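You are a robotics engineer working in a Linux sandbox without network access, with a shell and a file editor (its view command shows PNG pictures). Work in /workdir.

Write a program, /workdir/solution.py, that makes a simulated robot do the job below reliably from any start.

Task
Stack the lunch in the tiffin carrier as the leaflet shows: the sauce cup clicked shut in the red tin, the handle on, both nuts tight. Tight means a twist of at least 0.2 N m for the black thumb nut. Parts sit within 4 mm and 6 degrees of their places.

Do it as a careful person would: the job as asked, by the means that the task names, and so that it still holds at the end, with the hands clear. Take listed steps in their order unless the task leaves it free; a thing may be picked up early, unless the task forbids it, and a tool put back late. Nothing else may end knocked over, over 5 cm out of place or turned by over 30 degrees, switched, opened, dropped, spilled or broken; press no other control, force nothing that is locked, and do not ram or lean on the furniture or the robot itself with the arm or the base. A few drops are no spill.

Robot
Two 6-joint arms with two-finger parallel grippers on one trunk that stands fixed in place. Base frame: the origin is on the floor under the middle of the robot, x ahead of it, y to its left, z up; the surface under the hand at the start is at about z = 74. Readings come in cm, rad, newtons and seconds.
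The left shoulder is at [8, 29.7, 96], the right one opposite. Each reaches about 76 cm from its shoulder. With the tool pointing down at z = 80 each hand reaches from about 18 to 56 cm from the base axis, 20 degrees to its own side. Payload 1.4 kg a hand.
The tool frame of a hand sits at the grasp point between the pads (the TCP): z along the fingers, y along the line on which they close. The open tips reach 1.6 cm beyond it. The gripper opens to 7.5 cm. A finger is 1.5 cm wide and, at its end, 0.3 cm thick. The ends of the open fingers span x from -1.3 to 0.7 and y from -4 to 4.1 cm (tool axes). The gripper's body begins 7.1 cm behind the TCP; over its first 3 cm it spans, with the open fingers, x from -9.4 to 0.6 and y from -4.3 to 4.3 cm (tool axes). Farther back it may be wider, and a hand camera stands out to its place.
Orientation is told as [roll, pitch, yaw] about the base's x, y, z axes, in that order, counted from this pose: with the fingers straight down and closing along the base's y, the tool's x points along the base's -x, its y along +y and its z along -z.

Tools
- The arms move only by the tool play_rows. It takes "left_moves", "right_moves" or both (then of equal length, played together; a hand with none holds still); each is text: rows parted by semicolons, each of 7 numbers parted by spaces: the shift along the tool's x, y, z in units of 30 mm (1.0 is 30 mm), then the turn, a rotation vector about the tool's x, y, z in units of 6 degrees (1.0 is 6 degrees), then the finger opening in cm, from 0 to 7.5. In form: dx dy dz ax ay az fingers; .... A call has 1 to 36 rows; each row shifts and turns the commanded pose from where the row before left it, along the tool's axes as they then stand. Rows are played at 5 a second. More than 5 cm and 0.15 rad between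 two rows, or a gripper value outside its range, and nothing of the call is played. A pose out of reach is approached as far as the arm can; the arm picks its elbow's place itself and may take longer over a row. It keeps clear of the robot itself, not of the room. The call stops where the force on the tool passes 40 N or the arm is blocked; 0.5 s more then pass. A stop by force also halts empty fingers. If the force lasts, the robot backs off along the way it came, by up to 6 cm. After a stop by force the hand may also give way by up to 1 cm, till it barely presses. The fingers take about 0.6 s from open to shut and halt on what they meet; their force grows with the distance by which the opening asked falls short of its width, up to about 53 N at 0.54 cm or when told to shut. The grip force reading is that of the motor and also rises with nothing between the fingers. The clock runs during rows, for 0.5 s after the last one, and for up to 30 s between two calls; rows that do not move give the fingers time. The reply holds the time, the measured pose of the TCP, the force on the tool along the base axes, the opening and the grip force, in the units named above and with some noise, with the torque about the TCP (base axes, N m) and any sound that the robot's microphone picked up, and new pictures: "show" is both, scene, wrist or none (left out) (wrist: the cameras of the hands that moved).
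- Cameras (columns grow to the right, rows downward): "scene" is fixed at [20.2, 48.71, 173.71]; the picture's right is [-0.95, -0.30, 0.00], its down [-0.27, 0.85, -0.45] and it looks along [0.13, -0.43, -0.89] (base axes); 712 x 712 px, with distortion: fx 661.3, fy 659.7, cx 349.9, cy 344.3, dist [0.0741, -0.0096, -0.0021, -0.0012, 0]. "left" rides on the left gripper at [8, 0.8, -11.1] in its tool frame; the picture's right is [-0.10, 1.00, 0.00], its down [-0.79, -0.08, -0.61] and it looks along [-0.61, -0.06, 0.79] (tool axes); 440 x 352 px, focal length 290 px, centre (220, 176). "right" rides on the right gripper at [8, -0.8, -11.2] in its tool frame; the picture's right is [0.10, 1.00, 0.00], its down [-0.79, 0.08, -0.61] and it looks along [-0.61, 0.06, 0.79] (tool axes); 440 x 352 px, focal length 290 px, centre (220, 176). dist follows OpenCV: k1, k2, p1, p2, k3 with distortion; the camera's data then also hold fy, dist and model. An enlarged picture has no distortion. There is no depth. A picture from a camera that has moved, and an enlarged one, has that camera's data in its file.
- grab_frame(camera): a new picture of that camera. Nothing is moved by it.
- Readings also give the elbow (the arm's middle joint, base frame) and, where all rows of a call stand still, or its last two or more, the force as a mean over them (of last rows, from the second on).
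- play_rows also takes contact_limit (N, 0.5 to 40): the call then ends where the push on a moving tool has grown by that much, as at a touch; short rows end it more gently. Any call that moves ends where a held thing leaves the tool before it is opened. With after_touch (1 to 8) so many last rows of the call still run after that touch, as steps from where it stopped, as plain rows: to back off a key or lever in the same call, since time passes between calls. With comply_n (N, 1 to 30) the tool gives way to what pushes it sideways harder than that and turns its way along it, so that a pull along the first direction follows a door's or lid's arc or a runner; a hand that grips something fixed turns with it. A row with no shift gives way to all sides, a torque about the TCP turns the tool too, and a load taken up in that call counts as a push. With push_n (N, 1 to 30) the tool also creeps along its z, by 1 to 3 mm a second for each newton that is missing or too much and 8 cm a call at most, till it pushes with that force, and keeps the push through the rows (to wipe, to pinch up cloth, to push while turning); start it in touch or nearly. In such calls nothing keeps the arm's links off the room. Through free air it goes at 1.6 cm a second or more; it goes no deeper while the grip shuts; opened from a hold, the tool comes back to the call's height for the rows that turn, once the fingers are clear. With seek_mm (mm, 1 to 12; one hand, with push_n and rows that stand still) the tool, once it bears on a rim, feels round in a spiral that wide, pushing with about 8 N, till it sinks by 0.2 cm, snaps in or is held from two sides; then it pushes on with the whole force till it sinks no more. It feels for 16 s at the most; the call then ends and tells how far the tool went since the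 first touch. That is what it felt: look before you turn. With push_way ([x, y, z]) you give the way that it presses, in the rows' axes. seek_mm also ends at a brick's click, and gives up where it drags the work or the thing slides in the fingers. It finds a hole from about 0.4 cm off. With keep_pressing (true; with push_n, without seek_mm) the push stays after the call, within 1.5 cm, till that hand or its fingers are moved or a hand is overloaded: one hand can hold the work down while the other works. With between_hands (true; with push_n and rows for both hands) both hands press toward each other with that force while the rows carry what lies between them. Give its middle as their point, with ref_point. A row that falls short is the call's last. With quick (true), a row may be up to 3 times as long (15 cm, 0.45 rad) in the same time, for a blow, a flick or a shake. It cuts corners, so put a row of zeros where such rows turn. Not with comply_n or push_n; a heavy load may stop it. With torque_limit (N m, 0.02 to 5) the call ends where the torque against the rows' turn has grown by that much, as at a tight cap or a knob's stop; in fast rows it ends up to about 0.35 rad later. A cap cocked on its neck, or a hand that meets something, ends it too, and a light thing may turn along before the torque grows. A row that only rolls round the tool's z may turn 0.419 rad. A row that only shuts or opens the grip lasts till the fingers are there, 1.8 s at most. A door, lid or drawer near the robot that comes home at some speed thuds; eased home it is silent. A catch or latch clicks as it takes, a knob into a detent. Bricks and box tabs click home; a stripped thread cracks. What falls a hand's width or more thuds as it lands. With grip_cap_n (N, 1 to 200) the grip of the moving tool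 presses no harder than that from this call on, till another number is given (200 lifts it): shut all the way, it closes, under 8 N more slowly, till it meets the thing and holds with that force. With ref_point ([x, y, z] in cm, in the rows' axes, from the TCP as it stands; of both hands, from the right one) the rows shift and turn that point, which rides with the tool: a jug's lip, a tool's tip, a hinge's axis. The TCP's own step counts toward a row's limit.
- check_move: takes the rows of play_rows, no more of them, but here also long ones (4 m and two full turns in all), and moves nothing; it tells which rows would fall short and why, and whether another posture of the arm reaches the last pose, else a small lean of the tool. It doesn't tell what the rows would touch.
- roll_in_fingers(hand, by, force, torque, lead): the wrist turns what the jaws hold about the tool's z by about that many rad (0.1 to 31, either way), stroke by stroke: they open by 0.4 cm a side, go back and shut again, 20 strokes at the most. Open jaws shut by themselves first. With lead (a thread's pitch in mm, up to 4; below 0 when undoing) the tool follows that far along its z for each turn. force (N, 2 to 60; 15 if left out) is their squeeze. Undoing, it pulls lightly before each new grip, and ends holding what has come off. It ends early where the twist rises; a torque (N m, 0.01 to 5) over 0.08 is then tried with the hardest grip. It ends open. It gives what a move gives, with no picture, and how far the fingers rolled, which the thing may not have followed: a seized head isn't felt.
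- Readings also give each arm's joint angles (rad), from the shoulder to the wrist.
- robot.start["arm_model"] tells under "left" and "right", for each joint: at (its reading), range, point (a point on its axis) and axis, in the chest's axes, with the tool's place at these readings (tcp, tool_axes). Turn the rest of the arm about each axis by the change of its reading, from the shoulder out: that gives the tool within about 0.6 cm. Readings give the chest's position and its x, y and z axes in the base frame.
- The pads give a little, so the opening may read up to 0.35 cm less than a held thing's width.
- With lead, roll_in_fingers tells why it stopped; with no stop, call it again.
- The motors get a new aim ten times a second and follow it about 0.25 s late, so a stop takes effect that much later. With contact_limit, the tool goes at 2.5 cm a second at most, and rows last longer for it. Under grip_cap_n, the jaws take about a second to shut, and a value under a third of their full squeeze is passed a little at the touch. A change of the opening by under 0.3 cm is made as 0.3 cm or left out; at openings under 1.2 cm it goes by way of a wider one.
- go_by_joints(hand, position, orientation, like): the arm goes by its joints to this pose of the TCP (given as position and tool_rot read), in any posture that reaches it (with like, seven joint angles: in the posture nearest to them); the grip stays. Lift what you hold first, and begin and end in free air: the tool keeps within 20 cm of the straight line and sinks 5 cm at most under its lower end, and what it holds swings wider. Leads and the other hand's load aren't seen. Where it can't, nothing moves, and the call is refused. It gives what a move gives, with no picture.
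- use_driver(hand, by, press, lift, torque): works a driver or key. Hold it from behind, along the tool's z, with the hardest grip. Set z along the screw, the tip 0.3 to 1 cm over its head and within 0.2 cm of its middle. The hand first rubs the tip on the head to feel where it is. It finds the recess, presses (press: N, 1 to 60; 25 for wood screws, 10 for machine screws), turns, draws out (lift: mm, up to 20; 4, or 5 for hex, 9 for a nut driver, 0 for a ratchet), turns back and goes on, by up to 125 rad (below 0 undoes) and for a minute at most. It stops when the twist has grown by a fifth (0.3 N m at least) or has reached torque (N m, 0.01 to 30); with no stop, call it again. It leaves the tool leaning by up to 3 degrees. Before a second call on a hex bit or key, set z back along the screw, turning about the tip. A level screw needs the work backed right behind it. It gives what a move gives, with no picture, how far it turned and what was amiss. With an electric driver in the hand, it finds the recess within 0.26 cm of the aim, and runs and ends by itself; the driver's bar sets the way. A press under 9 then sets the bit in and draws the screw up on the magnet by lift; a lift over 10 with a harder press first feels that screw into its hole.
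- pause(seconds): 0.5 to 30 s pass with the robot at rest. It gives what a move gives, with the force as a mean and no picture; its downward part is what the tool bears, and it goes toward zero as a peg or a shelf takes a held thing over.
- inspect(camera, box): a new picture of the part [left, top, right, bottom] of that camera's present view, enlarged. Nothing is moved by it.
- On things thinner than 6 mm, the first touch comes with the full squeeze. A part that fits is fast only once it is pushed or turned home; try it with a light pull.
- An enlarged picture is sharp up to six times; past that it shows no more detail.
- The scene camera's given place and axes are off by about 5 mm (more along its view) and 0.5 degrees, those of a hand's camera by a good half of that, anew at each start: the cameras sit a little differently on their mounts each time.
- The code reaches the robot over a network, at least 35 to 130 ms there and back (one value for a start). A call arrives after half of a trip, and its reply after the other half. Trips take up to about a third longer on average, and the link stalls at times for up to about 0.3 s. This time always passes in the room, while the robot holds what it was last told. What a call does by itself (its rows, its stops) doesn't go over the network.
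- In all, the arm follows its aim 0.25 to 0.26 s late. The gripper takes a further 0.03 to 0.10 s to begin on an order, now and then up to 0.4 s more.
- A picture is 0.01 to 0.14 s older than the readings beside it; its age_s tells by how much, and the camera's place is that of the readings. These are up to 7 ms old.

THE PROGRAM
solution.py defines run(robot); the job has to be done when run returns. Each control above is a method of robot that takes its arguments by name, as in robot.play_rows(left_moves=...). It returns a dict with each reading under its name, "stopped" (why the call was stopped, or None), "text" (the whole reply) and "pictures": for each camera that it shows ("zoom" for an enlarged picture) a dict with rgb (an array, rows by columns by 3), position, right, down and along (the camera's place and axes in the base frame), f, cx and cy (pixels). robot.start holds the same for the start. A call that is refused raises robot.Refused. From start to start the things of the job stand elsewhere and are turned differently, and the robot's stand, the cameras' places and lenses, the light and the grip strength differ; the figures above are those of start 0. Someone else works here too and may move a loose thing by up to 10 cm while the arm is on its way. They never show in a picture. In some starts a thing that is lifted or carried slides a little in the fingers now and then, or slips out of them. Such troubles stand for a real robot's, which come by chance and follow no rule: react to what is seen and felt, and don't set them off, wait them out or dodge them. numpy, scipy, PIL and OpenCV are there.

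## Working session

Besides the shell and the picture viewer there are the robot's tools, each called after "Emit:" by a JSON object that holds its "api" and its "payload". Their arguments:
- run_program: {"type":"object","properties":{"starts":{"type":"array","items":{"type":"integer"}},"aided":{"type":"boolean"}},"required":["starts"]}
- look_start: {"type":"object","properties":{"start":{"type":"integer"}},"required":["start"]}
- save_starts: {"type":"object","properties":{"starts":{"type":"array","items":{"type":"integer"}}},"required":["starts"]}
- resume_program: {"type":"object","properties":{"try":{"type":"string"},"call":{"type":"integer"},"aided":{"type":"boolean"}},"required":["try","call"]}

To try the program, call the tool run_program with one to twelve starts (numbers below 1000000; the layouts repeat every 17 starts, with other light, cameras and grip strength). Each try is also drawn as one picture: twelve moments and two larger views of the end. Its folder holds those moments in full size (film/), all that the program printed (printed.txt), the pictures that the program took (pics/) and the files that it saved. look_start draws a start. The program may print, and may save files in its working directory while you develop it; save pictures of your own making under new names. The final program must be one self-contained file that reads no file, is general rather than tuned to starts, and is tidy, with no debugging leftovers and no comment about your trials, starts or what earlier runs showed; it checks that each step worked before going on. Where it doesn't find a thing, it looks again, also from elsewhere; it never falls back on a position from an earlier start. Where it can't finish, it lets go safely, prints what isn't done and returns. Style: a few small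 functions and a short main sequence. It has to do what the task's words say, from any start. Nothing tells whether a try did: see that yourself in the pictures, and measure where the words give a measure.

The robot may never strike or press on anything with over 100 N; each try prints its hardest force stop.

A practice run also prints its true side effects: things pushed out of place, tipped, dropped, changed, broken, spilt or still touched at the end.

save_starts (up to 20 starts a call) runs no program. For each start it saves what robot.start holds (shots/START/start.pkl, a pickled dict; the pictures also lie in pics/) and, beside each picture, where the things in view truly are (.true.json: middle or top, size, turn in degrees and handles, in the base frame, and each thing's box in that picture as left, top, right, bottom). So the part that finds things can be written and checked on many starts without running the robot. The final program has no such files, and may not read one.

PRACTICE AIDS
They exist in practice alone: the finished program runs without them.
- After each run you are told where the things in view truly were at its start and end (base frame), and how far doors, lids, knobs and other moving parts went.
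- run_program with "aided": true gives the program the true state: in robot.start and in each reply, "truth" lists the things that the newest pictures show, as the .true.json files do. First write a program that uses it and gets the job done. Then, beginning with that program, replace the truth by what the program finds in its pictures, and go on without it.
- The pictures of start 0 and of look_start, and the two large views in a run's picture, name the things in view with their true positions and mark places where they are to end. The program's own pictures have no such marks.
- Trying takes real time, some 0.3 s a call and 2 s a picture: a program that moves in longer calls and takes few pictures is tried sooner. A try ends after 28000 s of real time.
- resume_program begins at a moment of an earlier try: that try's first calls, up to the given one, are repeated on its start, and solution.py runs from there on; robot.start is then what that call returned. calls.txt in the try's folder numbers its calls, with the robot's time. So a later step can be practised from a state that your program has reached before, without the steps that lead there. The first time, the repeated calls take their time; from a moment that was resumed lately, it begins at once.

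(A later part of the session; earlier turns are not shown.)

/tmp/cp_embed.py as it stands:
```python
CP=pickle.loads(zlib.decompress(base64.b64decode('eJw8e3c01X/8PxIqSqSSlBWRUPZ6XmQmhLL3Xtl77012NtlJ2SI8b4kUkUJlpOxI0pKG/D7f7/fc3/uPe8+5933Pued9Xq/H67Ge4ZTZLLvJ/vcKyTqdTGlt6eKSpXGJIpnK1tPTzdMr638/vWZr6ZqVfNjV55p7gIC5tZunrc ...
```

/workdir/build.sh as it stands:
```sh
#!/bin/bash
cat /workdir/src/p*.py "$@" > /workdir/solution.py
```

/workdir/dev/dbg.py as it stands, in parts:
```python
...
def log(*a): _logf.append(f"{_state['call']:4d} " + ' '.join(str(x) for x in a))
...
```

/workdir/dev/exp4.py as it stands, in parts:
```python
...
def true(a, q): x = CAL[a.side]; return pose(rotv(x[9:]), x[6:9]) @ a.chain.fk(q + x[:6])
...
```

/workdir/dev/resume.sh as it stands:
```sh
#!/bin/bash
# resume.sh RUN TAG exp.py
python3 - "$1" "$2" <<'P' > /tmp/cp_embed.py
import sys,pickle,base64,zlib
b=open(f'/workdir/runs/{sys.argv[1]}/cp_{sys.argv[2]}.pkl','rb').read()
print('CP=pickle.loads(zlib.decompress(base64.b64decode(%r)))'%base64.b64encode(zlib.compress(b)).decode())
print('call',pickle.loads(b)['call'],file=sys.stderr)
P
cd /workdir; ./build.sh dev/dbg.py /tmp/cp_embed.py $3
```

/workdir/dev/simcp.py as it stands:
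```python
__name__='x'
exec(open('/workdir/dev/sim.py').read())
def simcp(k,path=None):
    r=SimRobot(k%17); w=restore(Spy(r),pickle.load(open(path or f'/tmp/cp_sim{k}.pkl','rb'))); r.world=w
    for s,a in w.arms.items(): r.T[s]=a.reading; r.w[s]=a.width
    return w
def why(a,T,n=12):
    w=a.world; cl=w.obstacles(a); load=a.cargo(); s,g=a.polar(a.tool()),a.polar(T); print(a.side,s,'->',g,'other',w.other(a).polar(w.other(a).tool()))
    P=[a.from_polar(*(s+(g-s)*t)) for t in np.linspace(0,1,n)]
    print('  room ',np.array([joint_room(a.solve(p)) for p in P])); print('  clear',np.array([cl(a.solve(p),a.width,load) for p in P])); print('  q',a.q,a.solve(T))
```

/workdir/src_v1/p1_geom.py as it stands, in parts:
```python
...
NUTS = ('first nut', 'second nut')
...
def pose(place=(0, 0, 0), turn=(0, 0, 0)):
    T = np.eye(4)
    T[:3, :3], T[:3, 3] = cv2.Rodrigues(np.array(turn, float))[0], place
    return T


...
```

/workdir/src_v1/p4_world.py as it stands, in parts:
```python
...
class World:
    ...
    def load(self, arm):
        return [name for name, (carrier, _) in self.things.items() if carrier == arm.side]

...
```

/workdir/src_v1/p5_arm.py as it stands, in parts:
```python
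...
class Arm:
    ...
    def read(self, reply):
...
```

```bash
cd /workdir; grep -v " see \| move " runs/018_start54/log.txt | cut -c1-250
```

```text
 591   lower right first nut (0,-0.400,-0.800) -> True
 592    TRUTH [([26.0, -13.5], 92.5, -131.0)]
 594    TRUTH [([26.1, -13.5], 92.5, -131.0)]
 595 ............#######################...........###...........#...........
 595 [159.22  49.22] 119.57442683552448
 598 nut [ 7.09 -0.06 18.48]
 600   shut 2.39 [-1.9, -0.9, 0.2] [0.17, -0.07, -0.01]
 601 STROKE 0 1.92 None [-1.4, -2.6, 1.3] [0.09, 0.15, 0.06] 2.39
 602    TRUTH [([32.8, -15.4], 74.0, 165.0), ([26.0, -13.5], 92.5, 118.0)]
 606 nut [ 7.09 -0.07 18.44]
 609   shut 2.55 [-2.4, 0.3, -0.4] [-0.15, -0.07, 0.0]
 610 STROKE 1 1.91 None [-0.3, -2.3, 0.5] [0.12, 0.23, 0.1] 2.55
 611    TRUTH [([32.8, -15.4], 74.0, 165.0), ([26.0, -13.6], 92.4, 10.0)]
 615 nut [ 7.08 -0.08 18.4 ]
 617   shut 2.43 [2.6, 3.1, 2.5] [0.01, 0.05, 0.0]
 618 STROKE 2 1.92 None [-2.3, -2.0, 1.8] [0.13, 0.05, 0.05] 2.43
 619    TRUTH [([32.8, -15.4], 74.0, 165.0), ([26.0, -13.6], 92.4, -102.0)]
 623 nut [ 7.08 -0.08 18.38]
 626   shut 2.51 [3.6, 2.5, 0.6] [-0.12, 0.03, 0.01]
 627 STROKE 3 1.91 None [-3.6, -3.0, -0.4] [0.1, 0.02, 0.05] 2.51
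 628    TRUTH [([32.8, -15.4], 74.0, 165.0), ([26.0, -13.6], 92.4, 150.0)]
 632 nut [ 7.08 -0.08 18.36]
 635   shut 2.51 [-2.2, -2.3, -0.1] [0.15, -0.02, -0.01]
 636 STROKE 4 1.91 None [-3.4, -2.3, -3.3] [0.15, 0.04, 0.07] 2.51
 637    TRUTH [([32.8, -15.4], 74.0, 165.0), ([26.0, -13.6], 92.3, 40.0)]
 641 nut [ 7.08 -0.08 18.32]
 645   shut 2.47 [-3.0, -3.0, 0.5] [0.1, -0.11, 0.05]
 646 STROKE 5 1.9 None [-1.5, -0.9, 0.4] [0.04, 0.04, 0.05] 2.39
 647    TRUTH [([32.8, -15.4], 74.0, 165.0), ([26.0, -13.6], 92.3, -64.0)]
 651 nut [ 7.08 -0.08 18.3 ]
 655   shut 2.55 [3.2, 1.2, 0.2] [-0.09, 0.06, 0.01]
 656 STROKE 6 1.91 None [-3.9, -2.4, 0.1] [0.16, 0.0, 0.1] 2.55
 657    TRUTH [([32.7, -15.4], 74.0, 166.0), ([26.0, -13.6], 92.3, -173.0)]
 661 nut [ 7.08 -0.08 18.26]
 664   shut 2.43 [0.6, 0.9, 0.2] [-0.05, 0.0, 0.04]
 665 STROKE 7 1.9 None [-1.8, -0.1, -0.9] [0.0, 0.04, 0.07] 2.43
 666    TRUTH [([32.7, -15.4], 74.0, 166.0), ([25.9, -13.7], 92.2, 76.0)]
 670 nut [ 7.08 -0.09 18.22]
 675   shut 2.55 [-2.2, -2.5, -0.8] [0.27, -0.04, 0.07]
 676 STROKE 8 1.91 None [-2.9, -1.0, -0.3] [-0.01, 0.16, 0.05] 2.51
 677    TRUTH [([32.7, -15.4], 74.0, 166.0), ([25.9, -13.7], 92.2, -32.0)]
 681 nut [ 7.09 -0.09 18.09]
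 684   shut 2.51 [1.9, 1.9, 0.2] [0.06, 0.09, 0.01]
 685 STROKE 9 1.92 None [-1.9, -1.3, -0.9] [0.05, 0.11, 0.04] 2.47
 686    TRUTH [([32.7, -15.4], 74.0, 166.0), ([25.9, -13.8], 92.2, -143.0)]
 690 nut [ 7.1  -0.1  18.07]
 694   shut 2.47 [2.4, 3.7, 2.5] [-0.13, 0.03, 0.02]
 695 STROKE 10 1.9 None [-0.8, -0.6, 0.1] [0.04, 0.22, 0.07] 2.47
 696    TRUTH [([32.7, -15.4], 74.0, 166.0), ([25.9, -13.8], 92.1, 109.0)]
 700 nut [ 7.1  -0.1  18.06]
 704   shut 2.55 [-0.9, -0.8, 0.4] [-0.05, -0.1, -0.01]
 705 STROKE 11 1.9 None [1.4, 0.7, -0.4] [0.15, 0.23, 0.04] 2.55
 706    TRUTH [([32.7, -15.4], 74.0, 166.0), ([25.9, -13.8], 92.1, -1.0)]
 710 nut [ 7.1  -0.1  18.06]
 714   shut 2.39 [1.5, 4.2, 2.1] [-0.15, -0.02, -0.01]
 715 STROKE 12 1.91 None [1.5, 2.2, 6.4] [-0.01, 0.1, 0.05] 2.39
 716    TRUTH [([32.7, -15.4], 74.0, 166.0), ([25.9, -13.8], 92.1, -109.0)]
 720 nut [ 7.09 -0.1  18.05]
 724   shut 2.55 [0.7, 1.3, 2.8] [-0.02, 0.07, 0.0]
 725 STROKE 13 1.89 None [-2.3, -3.2, -1.1] [0.19, 0.18, 0.06] 2.55
 726    TRUTH [([32.7, -15.4], 74.0, 166.0), ([25.9, -13.8], 92.1, 141.0)]
 730 nut [ 7.08 -0.1  18.04]
 732   shut 2.43 [-0.2, -1.9, 3.0] [0.19, -0.04, 0.04]
 733 STROKE 14 1.93 None [-2.1, -1.7, -0.4] [0.14, 0.08, 0.07] 2.39
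 734    TRUTH [([32.7, -15.4], 74.0, 166.0), ([25.9, -13.8], 92.0, 29.0)]
 738 nut [ 7.08 -0.1  18.02]
 741   shut 2.55 [-2.0, -1.1, 0.1] [-0.01, -0.08, 0.02]
 742 STROKE 15 1.9 None [-2.7, -2.4, -0.6] [0.18, 0.15, 0.09] 2.55
 743    TRUTH [([32.7, -15.4], 74.0, 166.0), ([25.9, -13.8], 92.0, -80.0)]
 747 nut [ 7.07 -0.1  17.99]
 752   shut 2.47 [-0.1, 0.8, 1.7] [0.1, -0.08, 0.03]
 753 STROKE 16 1.91 None [-2.2, -0.5, -2.8] [-0.09, 0.08, 0.07] 2.47
 754    TRUTH [([32.7, -15.4], 74.0, 167.0), ([25.8, -13.8], 92.0, 170.0)]
 758 nut [ 7.07 -0.1  17.96]
 761   shut 2.51 [1.8, -0.3, 1.0] [0.22, 0.06, 0.05]
 762 STROKE 17 1.91 None [-1.5, 0.2, -1.4] [0.08, 0.22, 0.08] 2.47
 763    TRUTH [([32.6, -15.4], 74.0, 167.0), ([25.8, -13.8], 91.9, 63.0)]
 767 nut [ 7.07 -0.1  17.93]
 772   shut 2.51 [0.2, 1.4, -0.1] [-0.06, -0.01, 0.01]
 773 STROKE 18 1.91 None [-2.1, -0.7, 0.0] [-0.14, 0.02, 0.05] 2.51
 774    TRUTH [([32.6, -15.5], 74.0, 167.0), ([25.8, -13.9], 91.9, -49.0)]
 778 nut [ 7.06 -0.1  17.9 ]
 782   shut 2.43 [3.4, 1.9, 2.8] [-0.08, 0.07, -0.02]
 783 STROKE 19 1.9 None [-1.7, -1.3, 0.0] [-0.03, -0.02, 0.25] 2.39
 784    TRUTH [([32.6, -15.5], 74.0, 167.0), ([25.8, -13.8], 91.9, -152.0)]
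 788 nut [ 7.05 -0.1  17.87]
 791   shut 2.55 [2.6, 2.9, 1.6] [-0.17, 0.08, -0.04]
 792   !! play_rows stopped in row 7 (right hand): the torque grew by the amount asked; the commanded pose is now the measured one []
 792 STROKE 20 0.53 stopped in row 7 (right hand): the torque grew by the amount asked; the commanded pose is now the measured one [1.9, 4.1, 2.5] [-0.14, 0.05, -0.33] 2.39
 793    TRUTH [([32.6, -15.4], 74.0, 167.0), ([25.8, -13.8], 91.9, -164.0)]
 794   more 0.531 [-0.1, 4.6, 2.8] [-0.18, 0.13, -0.02] 2.39
 795    TRUTH [([32.6, -15.4], 74.0, 167.0), ([25.8, -13.8], 91.9, -164.0)]
 796   more 0.543 [-5.7, 0.1, 0.1] [-0.12, -0.13, 0.22] 2.39
 797    TRUTH [([32.6, -15.4], 74.0, 167.0), ([25.8, -13.8], 91.9, -164.0)]
 798   more 0.567 [-3.2, -2.6, -0.6] [0.13, 0.0, 0.36] 2.39
 799    TRUTH [([32.6, -15.4], 74.0, 166.0), ([25.8, -13.8], 91.9, -165.0)]
 800   more 0.602 [-2.9, -0.7, 0.2] [-0.09, 0.1, 0.35] 2.39
 801    TRUTH [([32.7, -15.4], 74.0, 166.0), ([25.9, -13.7], 91.9, -167.0)]
 802   more 0.641 [-4.2, 0.0, 0.1] [0.01, -0.11, 0.36] 2.39
 803    TRUTH [([32.8, -15.4], 74.0, 165.0), ([26.0, -13.6], 91.9, -169.0)]
 804   more 0.681 [-0.8, 3.2, 0.5] [-0.17, 0.16, 0.34] 2.39
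 805    TRUTH [([32.8, -15.5], 74.0, 164.0), ([26.0, -13.6], 91.9, -171.0)]
 806   more 0.722 [-0.9, 2.7, -0.1] [-0.08, 0.05, 0.34] 2.39
 807    TRUTH [([32.8, -15.6], 74.0, 163.0), ([26.1, -13.6], 91.9, -173.0)]
 808   more 0.764 [-1.1, 1.2, 1.2] [-0.04, 0.34, 0.28] 2.39
 809    TRUTH [([32.9, -15.7], 74.0, 162.0), ([26.2, -13.6], 91.9, -175.0)]
 810   more 0.795 [-0.5, 1.2, 0.0] [-0.13, 0.06, 0.37] 2.39
 811    TRUTH [([32.9, -15.8], 74.0, 161.0), ([26.3, -13.5], 91.9, -177.0)]
 812   more 0.829 [1.0, 1.6, -0.1] [0.07, 0.1, 0.33] 2.39
 813    TRUTH [([33.0, -16.0], 74.0, 159.0), ([26.4, -13.5], 91.9, -179.0)]
 814   more 0.872 [5.8, 4.5, -0.2] [0.04, -0.08, 0.35] 2.39
 815    TRUTH [([32.8, -16.3], 74.0, 157.0), ([26.3, -13.6], 91.9, 179.0)]
 816   more 0.902 [4.9, 6.0, 0.5] [-0.1, -0.18, 0.43] 2.39
 817    TRUTH [([32.7, -16.3], 74.0, 157.0), ([26.3, -13.6], 91.9, 177.0)]
 819    TRUTH [([32.4, -16.2], 74.0, 161.0), ([25.8, -14.0], 91.9, -179.0)]
```

```bash
cd /workdir
cat > /tmp/a.py <<'E'
__name__='x'
exec(open('/workdir/dev/simcp.py').read())
for d in sorted(glob.glob('runs/013_*')):
    k=int(d.split('start')[1]); out=[]
    for tag in ('yellow',):
        w=simcp(k,f'{d}/cp_{tag}.pkl')
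        for n,T in LAY[k%17].items():
            if n=='frame': continue
            e=min(np.linalg.norm(w.pose(m)[:2,3]-T[:2,3]) for m in (NUTS if n in NUTS else [n]))
            if e>1.3: out.append((n,round(e,1)))
    print(k,out, [l.strip() for l in open(d+'/log.txt') if '> take frame' in l or '> find frame' in l], LAY[k%17]['frame'][:2,3])
E
python3 /tmp/a.py; grep -h "^ *[0-9]* > take" -A3 runs/013_start54/log.txt | head -20 | cut -c1-160
```

```text
51 [('second nut', np.float64(10.3))] ['56 > find frame [37.94 -7.48 73.97] 15'] [44.3 -5.1]
52 [('second nut', np.float64(4.2))] ['45 > find frame [44.28 -0.35 73.99] 15'] [47.2  0.1]
53 [('second nut', np.float64(5.9))] ['36 > find frame [ 45.12 -16.53  73.98] 15'] [ 47.7 -17.1]
54 [] ['49 > find frame [ 38.39 -22.37  73.98] 15'] [ 37.  -18.9]
55 [('second nut', np.float64(5.1))] ['38 > find frame [ 39.44 -17.22  74.  ] 15'] [ 34.9 -14.7]
56 [] ['42 > find frame [ 46.8  -22.54  73.99] 15'] [ 44.8 -23.1]
58 [('second nut', np.float64(7.6))] ['67 > find frame [36.73 -2.11 73.98] 15'] [39.4 -0.4]
59 [('second nut', np.float64(7.9))] ['59 > find frame [ 43.47 -10.97  73.98] 15'] [ 48.4 -13.8]
60 [('second nut', np.float64(4.5))] ['29 > find frame [48.69 -8.98 73.98] 15'] [53.  -6.7]
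61 [('second nut', np.float64(4.8))] ['66 > find frame [42.39 -5.97 73.97] 15'] [50.2 -2.5]
66 [] ['61 > find frame [33.25 -7.53 73.97] 15'] [29.2 -8. ]
67 [] ['50 > find frame [45.52 -1.5  73.96] 15'] [48.1 -1.5]
  55 > take right frame [-6.87  0.5  14.68]/75
  58    move r by [ 0.06 -0.37 -0.02] err [0.07 0.03 0.09] [-0.1 -0.3  0.2] F [-5.0, -1.6, -2.3] w 3.0
  59     see r#39 frame True hits 0.95 share 0.57 x [-0.03  0.04  0.02] [0.2 0.1 0.1]
  60    move r by [-0.06 -0.06 -7.08] err [-0.13 -0.11 -0.06] [ 0.4  0.2 -0.1] F [0.8, 0.5, 2.2] w 3.0
--
  75 > take right yellow tin [-1.88 -5.03  5.03]/165
  79    move r by [-0.53 -0.44 -0.85] err [ 0.05 -0.02 -0.02] [ 0.2 -0.  -0.2] F [-3.4, -3.3, 1.6] w 1.82
  80     see r#42 yellow tin True hits 0.73 share 0.78 x [0.33 0.1  0.29] [-0.1 -0.6  0.3]
  81    move r by [-0.24  0.21 -2.25] err [-0.1  -0.05  0.04] [-0.1  0.3 -0. ] F [-0.6, -2.5, 0.8] w 1.82
--
 146 > take right green tin [-1.88  5.03  5.03]/-165
 150    move r by [-0.   -0.37 -0.54] err [-0.   -0.01 -0.14] [-0.   0.3  0. ] F [-5.1, -5.7, -0.6] w 1.79
 151     see r#65 green tin True hits 0.80 share 0.73 x [-0.16 -0.05 -0.04] [ 0.1 -0.  -0.1]
 152    move r by [ 0.08 -0.12 -2.45] err [-0.   -0.14  0.1 ] [0. 0. 0.] F [0.0, 0.9, 1.8] w 1.79
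--
 232 > take right red tin [ 4.15 -3.42  5.03]/45
 235    move r by [-0.06 -0.08  0.  ] err [-0.02  0.01 -0.05] [-0.1 -0.   0.3] F [1.5, -1.2, 0.1] w 1.82
 236     see r#92 red tin True hits 0.84 share 0.87 x [-0.02 -0.09 -0.06] [-0.1  0.   0.2]
 237    move r by [ 0.08 -0.03 -2.54] err [ 0.03 -0.    0.14] [-0.  -0.1 -0.2] F [-0.2, 1.3, 1.8] w 1.82
--
```

```bash
cd /workdir; cat > /tmp/a.py <<'E'
__name__='x'
exec(open('/workdir/dev/simcp.py').read())
for d in sorted(glob.glob('runs/013_*')):
    k=int(d.split('start')[1]); w=simcp(k,f'{d}/cp_yellow.pkl')
    print(k,[w.pose(m)[:3,3] for m in NUTS],[LAY[k%17][m][:2,3] for m in NUTS])
for k in (0,17*52942-900014+900014):
    pass
for f in sorted(glob.glob('shots/9000*/pics/*scene.true.json')):
    k=int(f.split('/')[1])
    if k%17 in (0,1): print(k%17,[t['centre'][:2] for t in json.load(open(f))['things'] if 'nut' in t['name']])
E
python3 /tmp/a.py; grep -n "nut" runs/013_start52/log.txt | head -20 | cut -c1-160
```

```text
51 [array([43.97, 35.81, 74.4 ]), array([43.95, 35.81, 74.41])] [array([44.3, 36. ]), array([52.2, 29.6])]
52 [array([49.32, 39.08, 74.4 ]), array([49.32, 39.08, 74.41])] [array([48.5, 39.5]), array([53.4, 38.2])]
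53 [array([49.41, 24.36, 74.43]), array([49.43, 24.36, 74.39])] [array([49., 24.]), array([55.3, 25.3])]
54 [array([41.81, 19.45, 74.41]), array([46.38, 18.33, 74.4 ])] [array([41.7, 19.3]), array([46.2, 18.1])]
55 [array([42.48, 24.21, 74.4 ]), array([42.48, 24.21, 74.4 ])] [array([42.1, 24.5]), array([47.6, 24.5])]
56 [array([51.02, 16.13, 74.4 ]), array([56.53, 16.03, 74.38])] [array([50.9, 16.2]), array([56.4, 16.1])]
58 [array([40.45, 36.31, 74.4 ]), array([40.42, 36.3 , 74.41])] [array([40.9, 36.3]), array([47.8, 38.1])]
59 [array([48.86, 31.75, 74.41]), array([48.85, 31.75, 74.41])] [array([49.3, 31.6]), array([56.3, 29. ])]
60 [array([52.53, 33.5 , 74.43]), array([52.54, 33.5 , 74.44])] [array([51.8, 34.2]), array([57. , 33.3])]
61 [array([52.3 , 30.86, 74.4 ]), array([52.31, 30.88, 74.41])] [array([51.7, 31.4]), array([56.5, 33.2])]
66 [array([46.92, 34.88, 74.4 ]), array([38.89, 33.42, 74.41])] [array([38.9, 33.1]), array([47. , 34.5])]
67 [array([47.6 , 39.26, 74.4 ]), array([52.12, 38.39, 74.4 ])] [array([47.4, 38.5]), array([51.9, 37.6])]
0 [[44.3, 36.0], [52.2, 29.6]]
1 [[48.5, 39.5], [53.4, 38.2]]
0 [[44.3, 36.0], [52.2, 29.7]]
1 [[48.5, 39.5], [53.4, 38.2]]
37:  41 > find first nut [44.41 29.71 73.97] 15
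43:  43     see l#31 first nut True hits 0.77 share 1.00 x [-0.25 -0.13  0.35] [ 0.  0. -0.]
44:  43 > find second nut [44.4  29.71 73.97] 15
50:  44     see l#32 first nut True hits 1.00 share 1.00 x [ 0.27  0.15 -0.37] [-0.  0. -0.]
51:  45     see l#33 second nut True hits 0.77 share 1.00 x [-0.25 -0.13  0.37] [ 0.  0. -0.]
1080: 598 CHECKPOINT nuts
1081: 598 > fetch first nut
1082: 602   carry_to_seat first nut [49.35 39.02 74.4 ]/0 -> Carry(1.8 left tilt 0)
1083: 602 > take left first nut [-0. -0.  2.]/-90
1085: 606     see l#209 first nut True hits 0.90 share 1.00 x [-0.05 -0.2   0.27] [-0.  0. -0.]
1087: 608     see l#210 first nut True hits 0.93 share 1.00 x [ 0.03 -0.24  0.17] [-0.  0. -0.]
1091: 612 > lift left first nut 4
1093: 614     see l#211 first nut True hits 1.00 share 0.51 x [ 0.12 -0.1   0.27] [ 0.  -0.1  0. ]
1094: 615 > post_watcher left first nut
1106: 620 > line_up left first nut 1.400
1114: 623     see r#214 first nut True hits 1.00 share 0.52 x [ 0.16  0.16 -0.1 ] [-0.3 -0.1 -0. ]
1118: 624     see l#215 first nut True hits 0.97 share 0.51 x [-0.11 -0.03  0.09] [0.4 0.2 0. ]
1120: 624   observe left first nut -> (True,True)
1122: 624 > post_watcher left first nut
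1127: 627     see r#216 first nut True hits 0.73 share 0.37 x [ 0.05 -0.03  0.07] [-1.1  0.3 -0. ]
```

```bash
cd /workdir; for d in runs/013_*; do grep -h "!!" $d/log.txt | cut -c1-200 | sed "s|^|${d#runs/013_} |"; done | head -50; grep -h "push_n" runs/013_*/log.txt | sed -E 's/\| (left|right)_(position|tool_rot|torque|grip_width|finger_force|joint angles|elbow|wrist_force)[^|]*//g; s/\| chest[^|]*//g; s/\| (left|right) joints[^|]*//' | cut -c1-260
```

```text
start51  426   !! play_rows None ['heard: snap']
start52  478   !! play_rows None ['heard: snap']
start54  424   !! play_rows None ['heard: snap']
start55  417   !! play_rows None ['heard: snap']
start56  154   !! play_rows stopped in row 7 (right hand): the held thing left the tool; the commanded pose is now the measured one []
start60  416   !! play_rows None ['heard: snap']
start66  419   !! play_rows None ['heard: snap']
start67   88   !! play_rows stopped in row 4 (left hand): the force on the tool passed its limit at 48 N (the readings are from after the stop); the commanded pose is now the measured one []
 425   TEXT {'push_n': 12, 'push_way': [0.179, 0.013, 0.984]} clock: 730.2 | left_mean force: [0.94, -1.12, 12.28] | right_mean force: [-0.16, 0.14, 0.13] 
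 426   TEXT {'push_n': 20, 'push_way': [0.179, 0.013, 0.984]} clock: 733.8 | left_mean force: [-0.79, 0.91, 19.71] | right_mean force: [-0.05, 0.08, 0.18] | heard: snap
 476   TEXT {'push_n': 12, 'push_way': [0.155, 0.004, 0.988]} clock: 817.4 | left_mean force: [0.94, -0.48, 13.25] | right_mean force: [0.13, 0.22, -0.02] 
 477   TEXT {'push_n': 20, 'push_way': [0.155, 0.004, 0.988]} clock: 821.0 | left_mean force: [0.2, 0.79, 19.52] | right_mean force: [0.08, 0.23, -0.15] 
 478   TEXT {'push_n': 30, 'push_way': [0.155, 0.004, 0.988]} clock: 824.6 | left_mean force: [0.22, 1.48, 28.56] | right_mean force: [0.15, 0.18, -0.12] | heard: snap
 423   TEXT {'push_n': 12, 'push_way': [0.507, -0.004, 0.862]} clock: 741.6 | left_mean force: [-0.12, -0.04, 0.31] | right_mean force: [-2.73, -0.84, 13.32] 
 424   TEXT {'push_n': 20, 'push_way': [0.507, -0.004, 0.862]} clock: 745.2 | left_mean force: [-0.14, -0.02, 0.24] | right_mean force: [-6.1, -1.58, 20.64] | heard: snap
 417   TEXT {'push_n': 12, 'push_way': [0.334, 0.002, 0.943]} clock: 716.1 | left_mean force: [0.26, 0.09, 12.6] | right_mean force: [-0.25, -0.03, 0.02] | heard: snap
 415   TEXT {'push_n': 12, 'push_way': [0.492, 0.005, 0.87]} clock: 739.8 | left_mean force: [-2.81, 3.4, 12.24] | right_mean force: [-0.26, 0.23, 0.12] 
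 416   TEXT {'push_n': 20, 'push_way': [0.492, 0.005, 0.87]} clock: 743.5 | left_mean force: [-3.48, 4.37, 19.98] | right_mean force: [-0.28, -0.01, 0.22] | heard: snap
 419   TEXT {'push_n': 12, 'push_way': [0.187, 0.004, 0.982]} clock: 699.1 | left_mean force: [1.73, -2.16, 12.19] | right_mean force: [-0.21, 0.29, -0.05] | heard: snap
```

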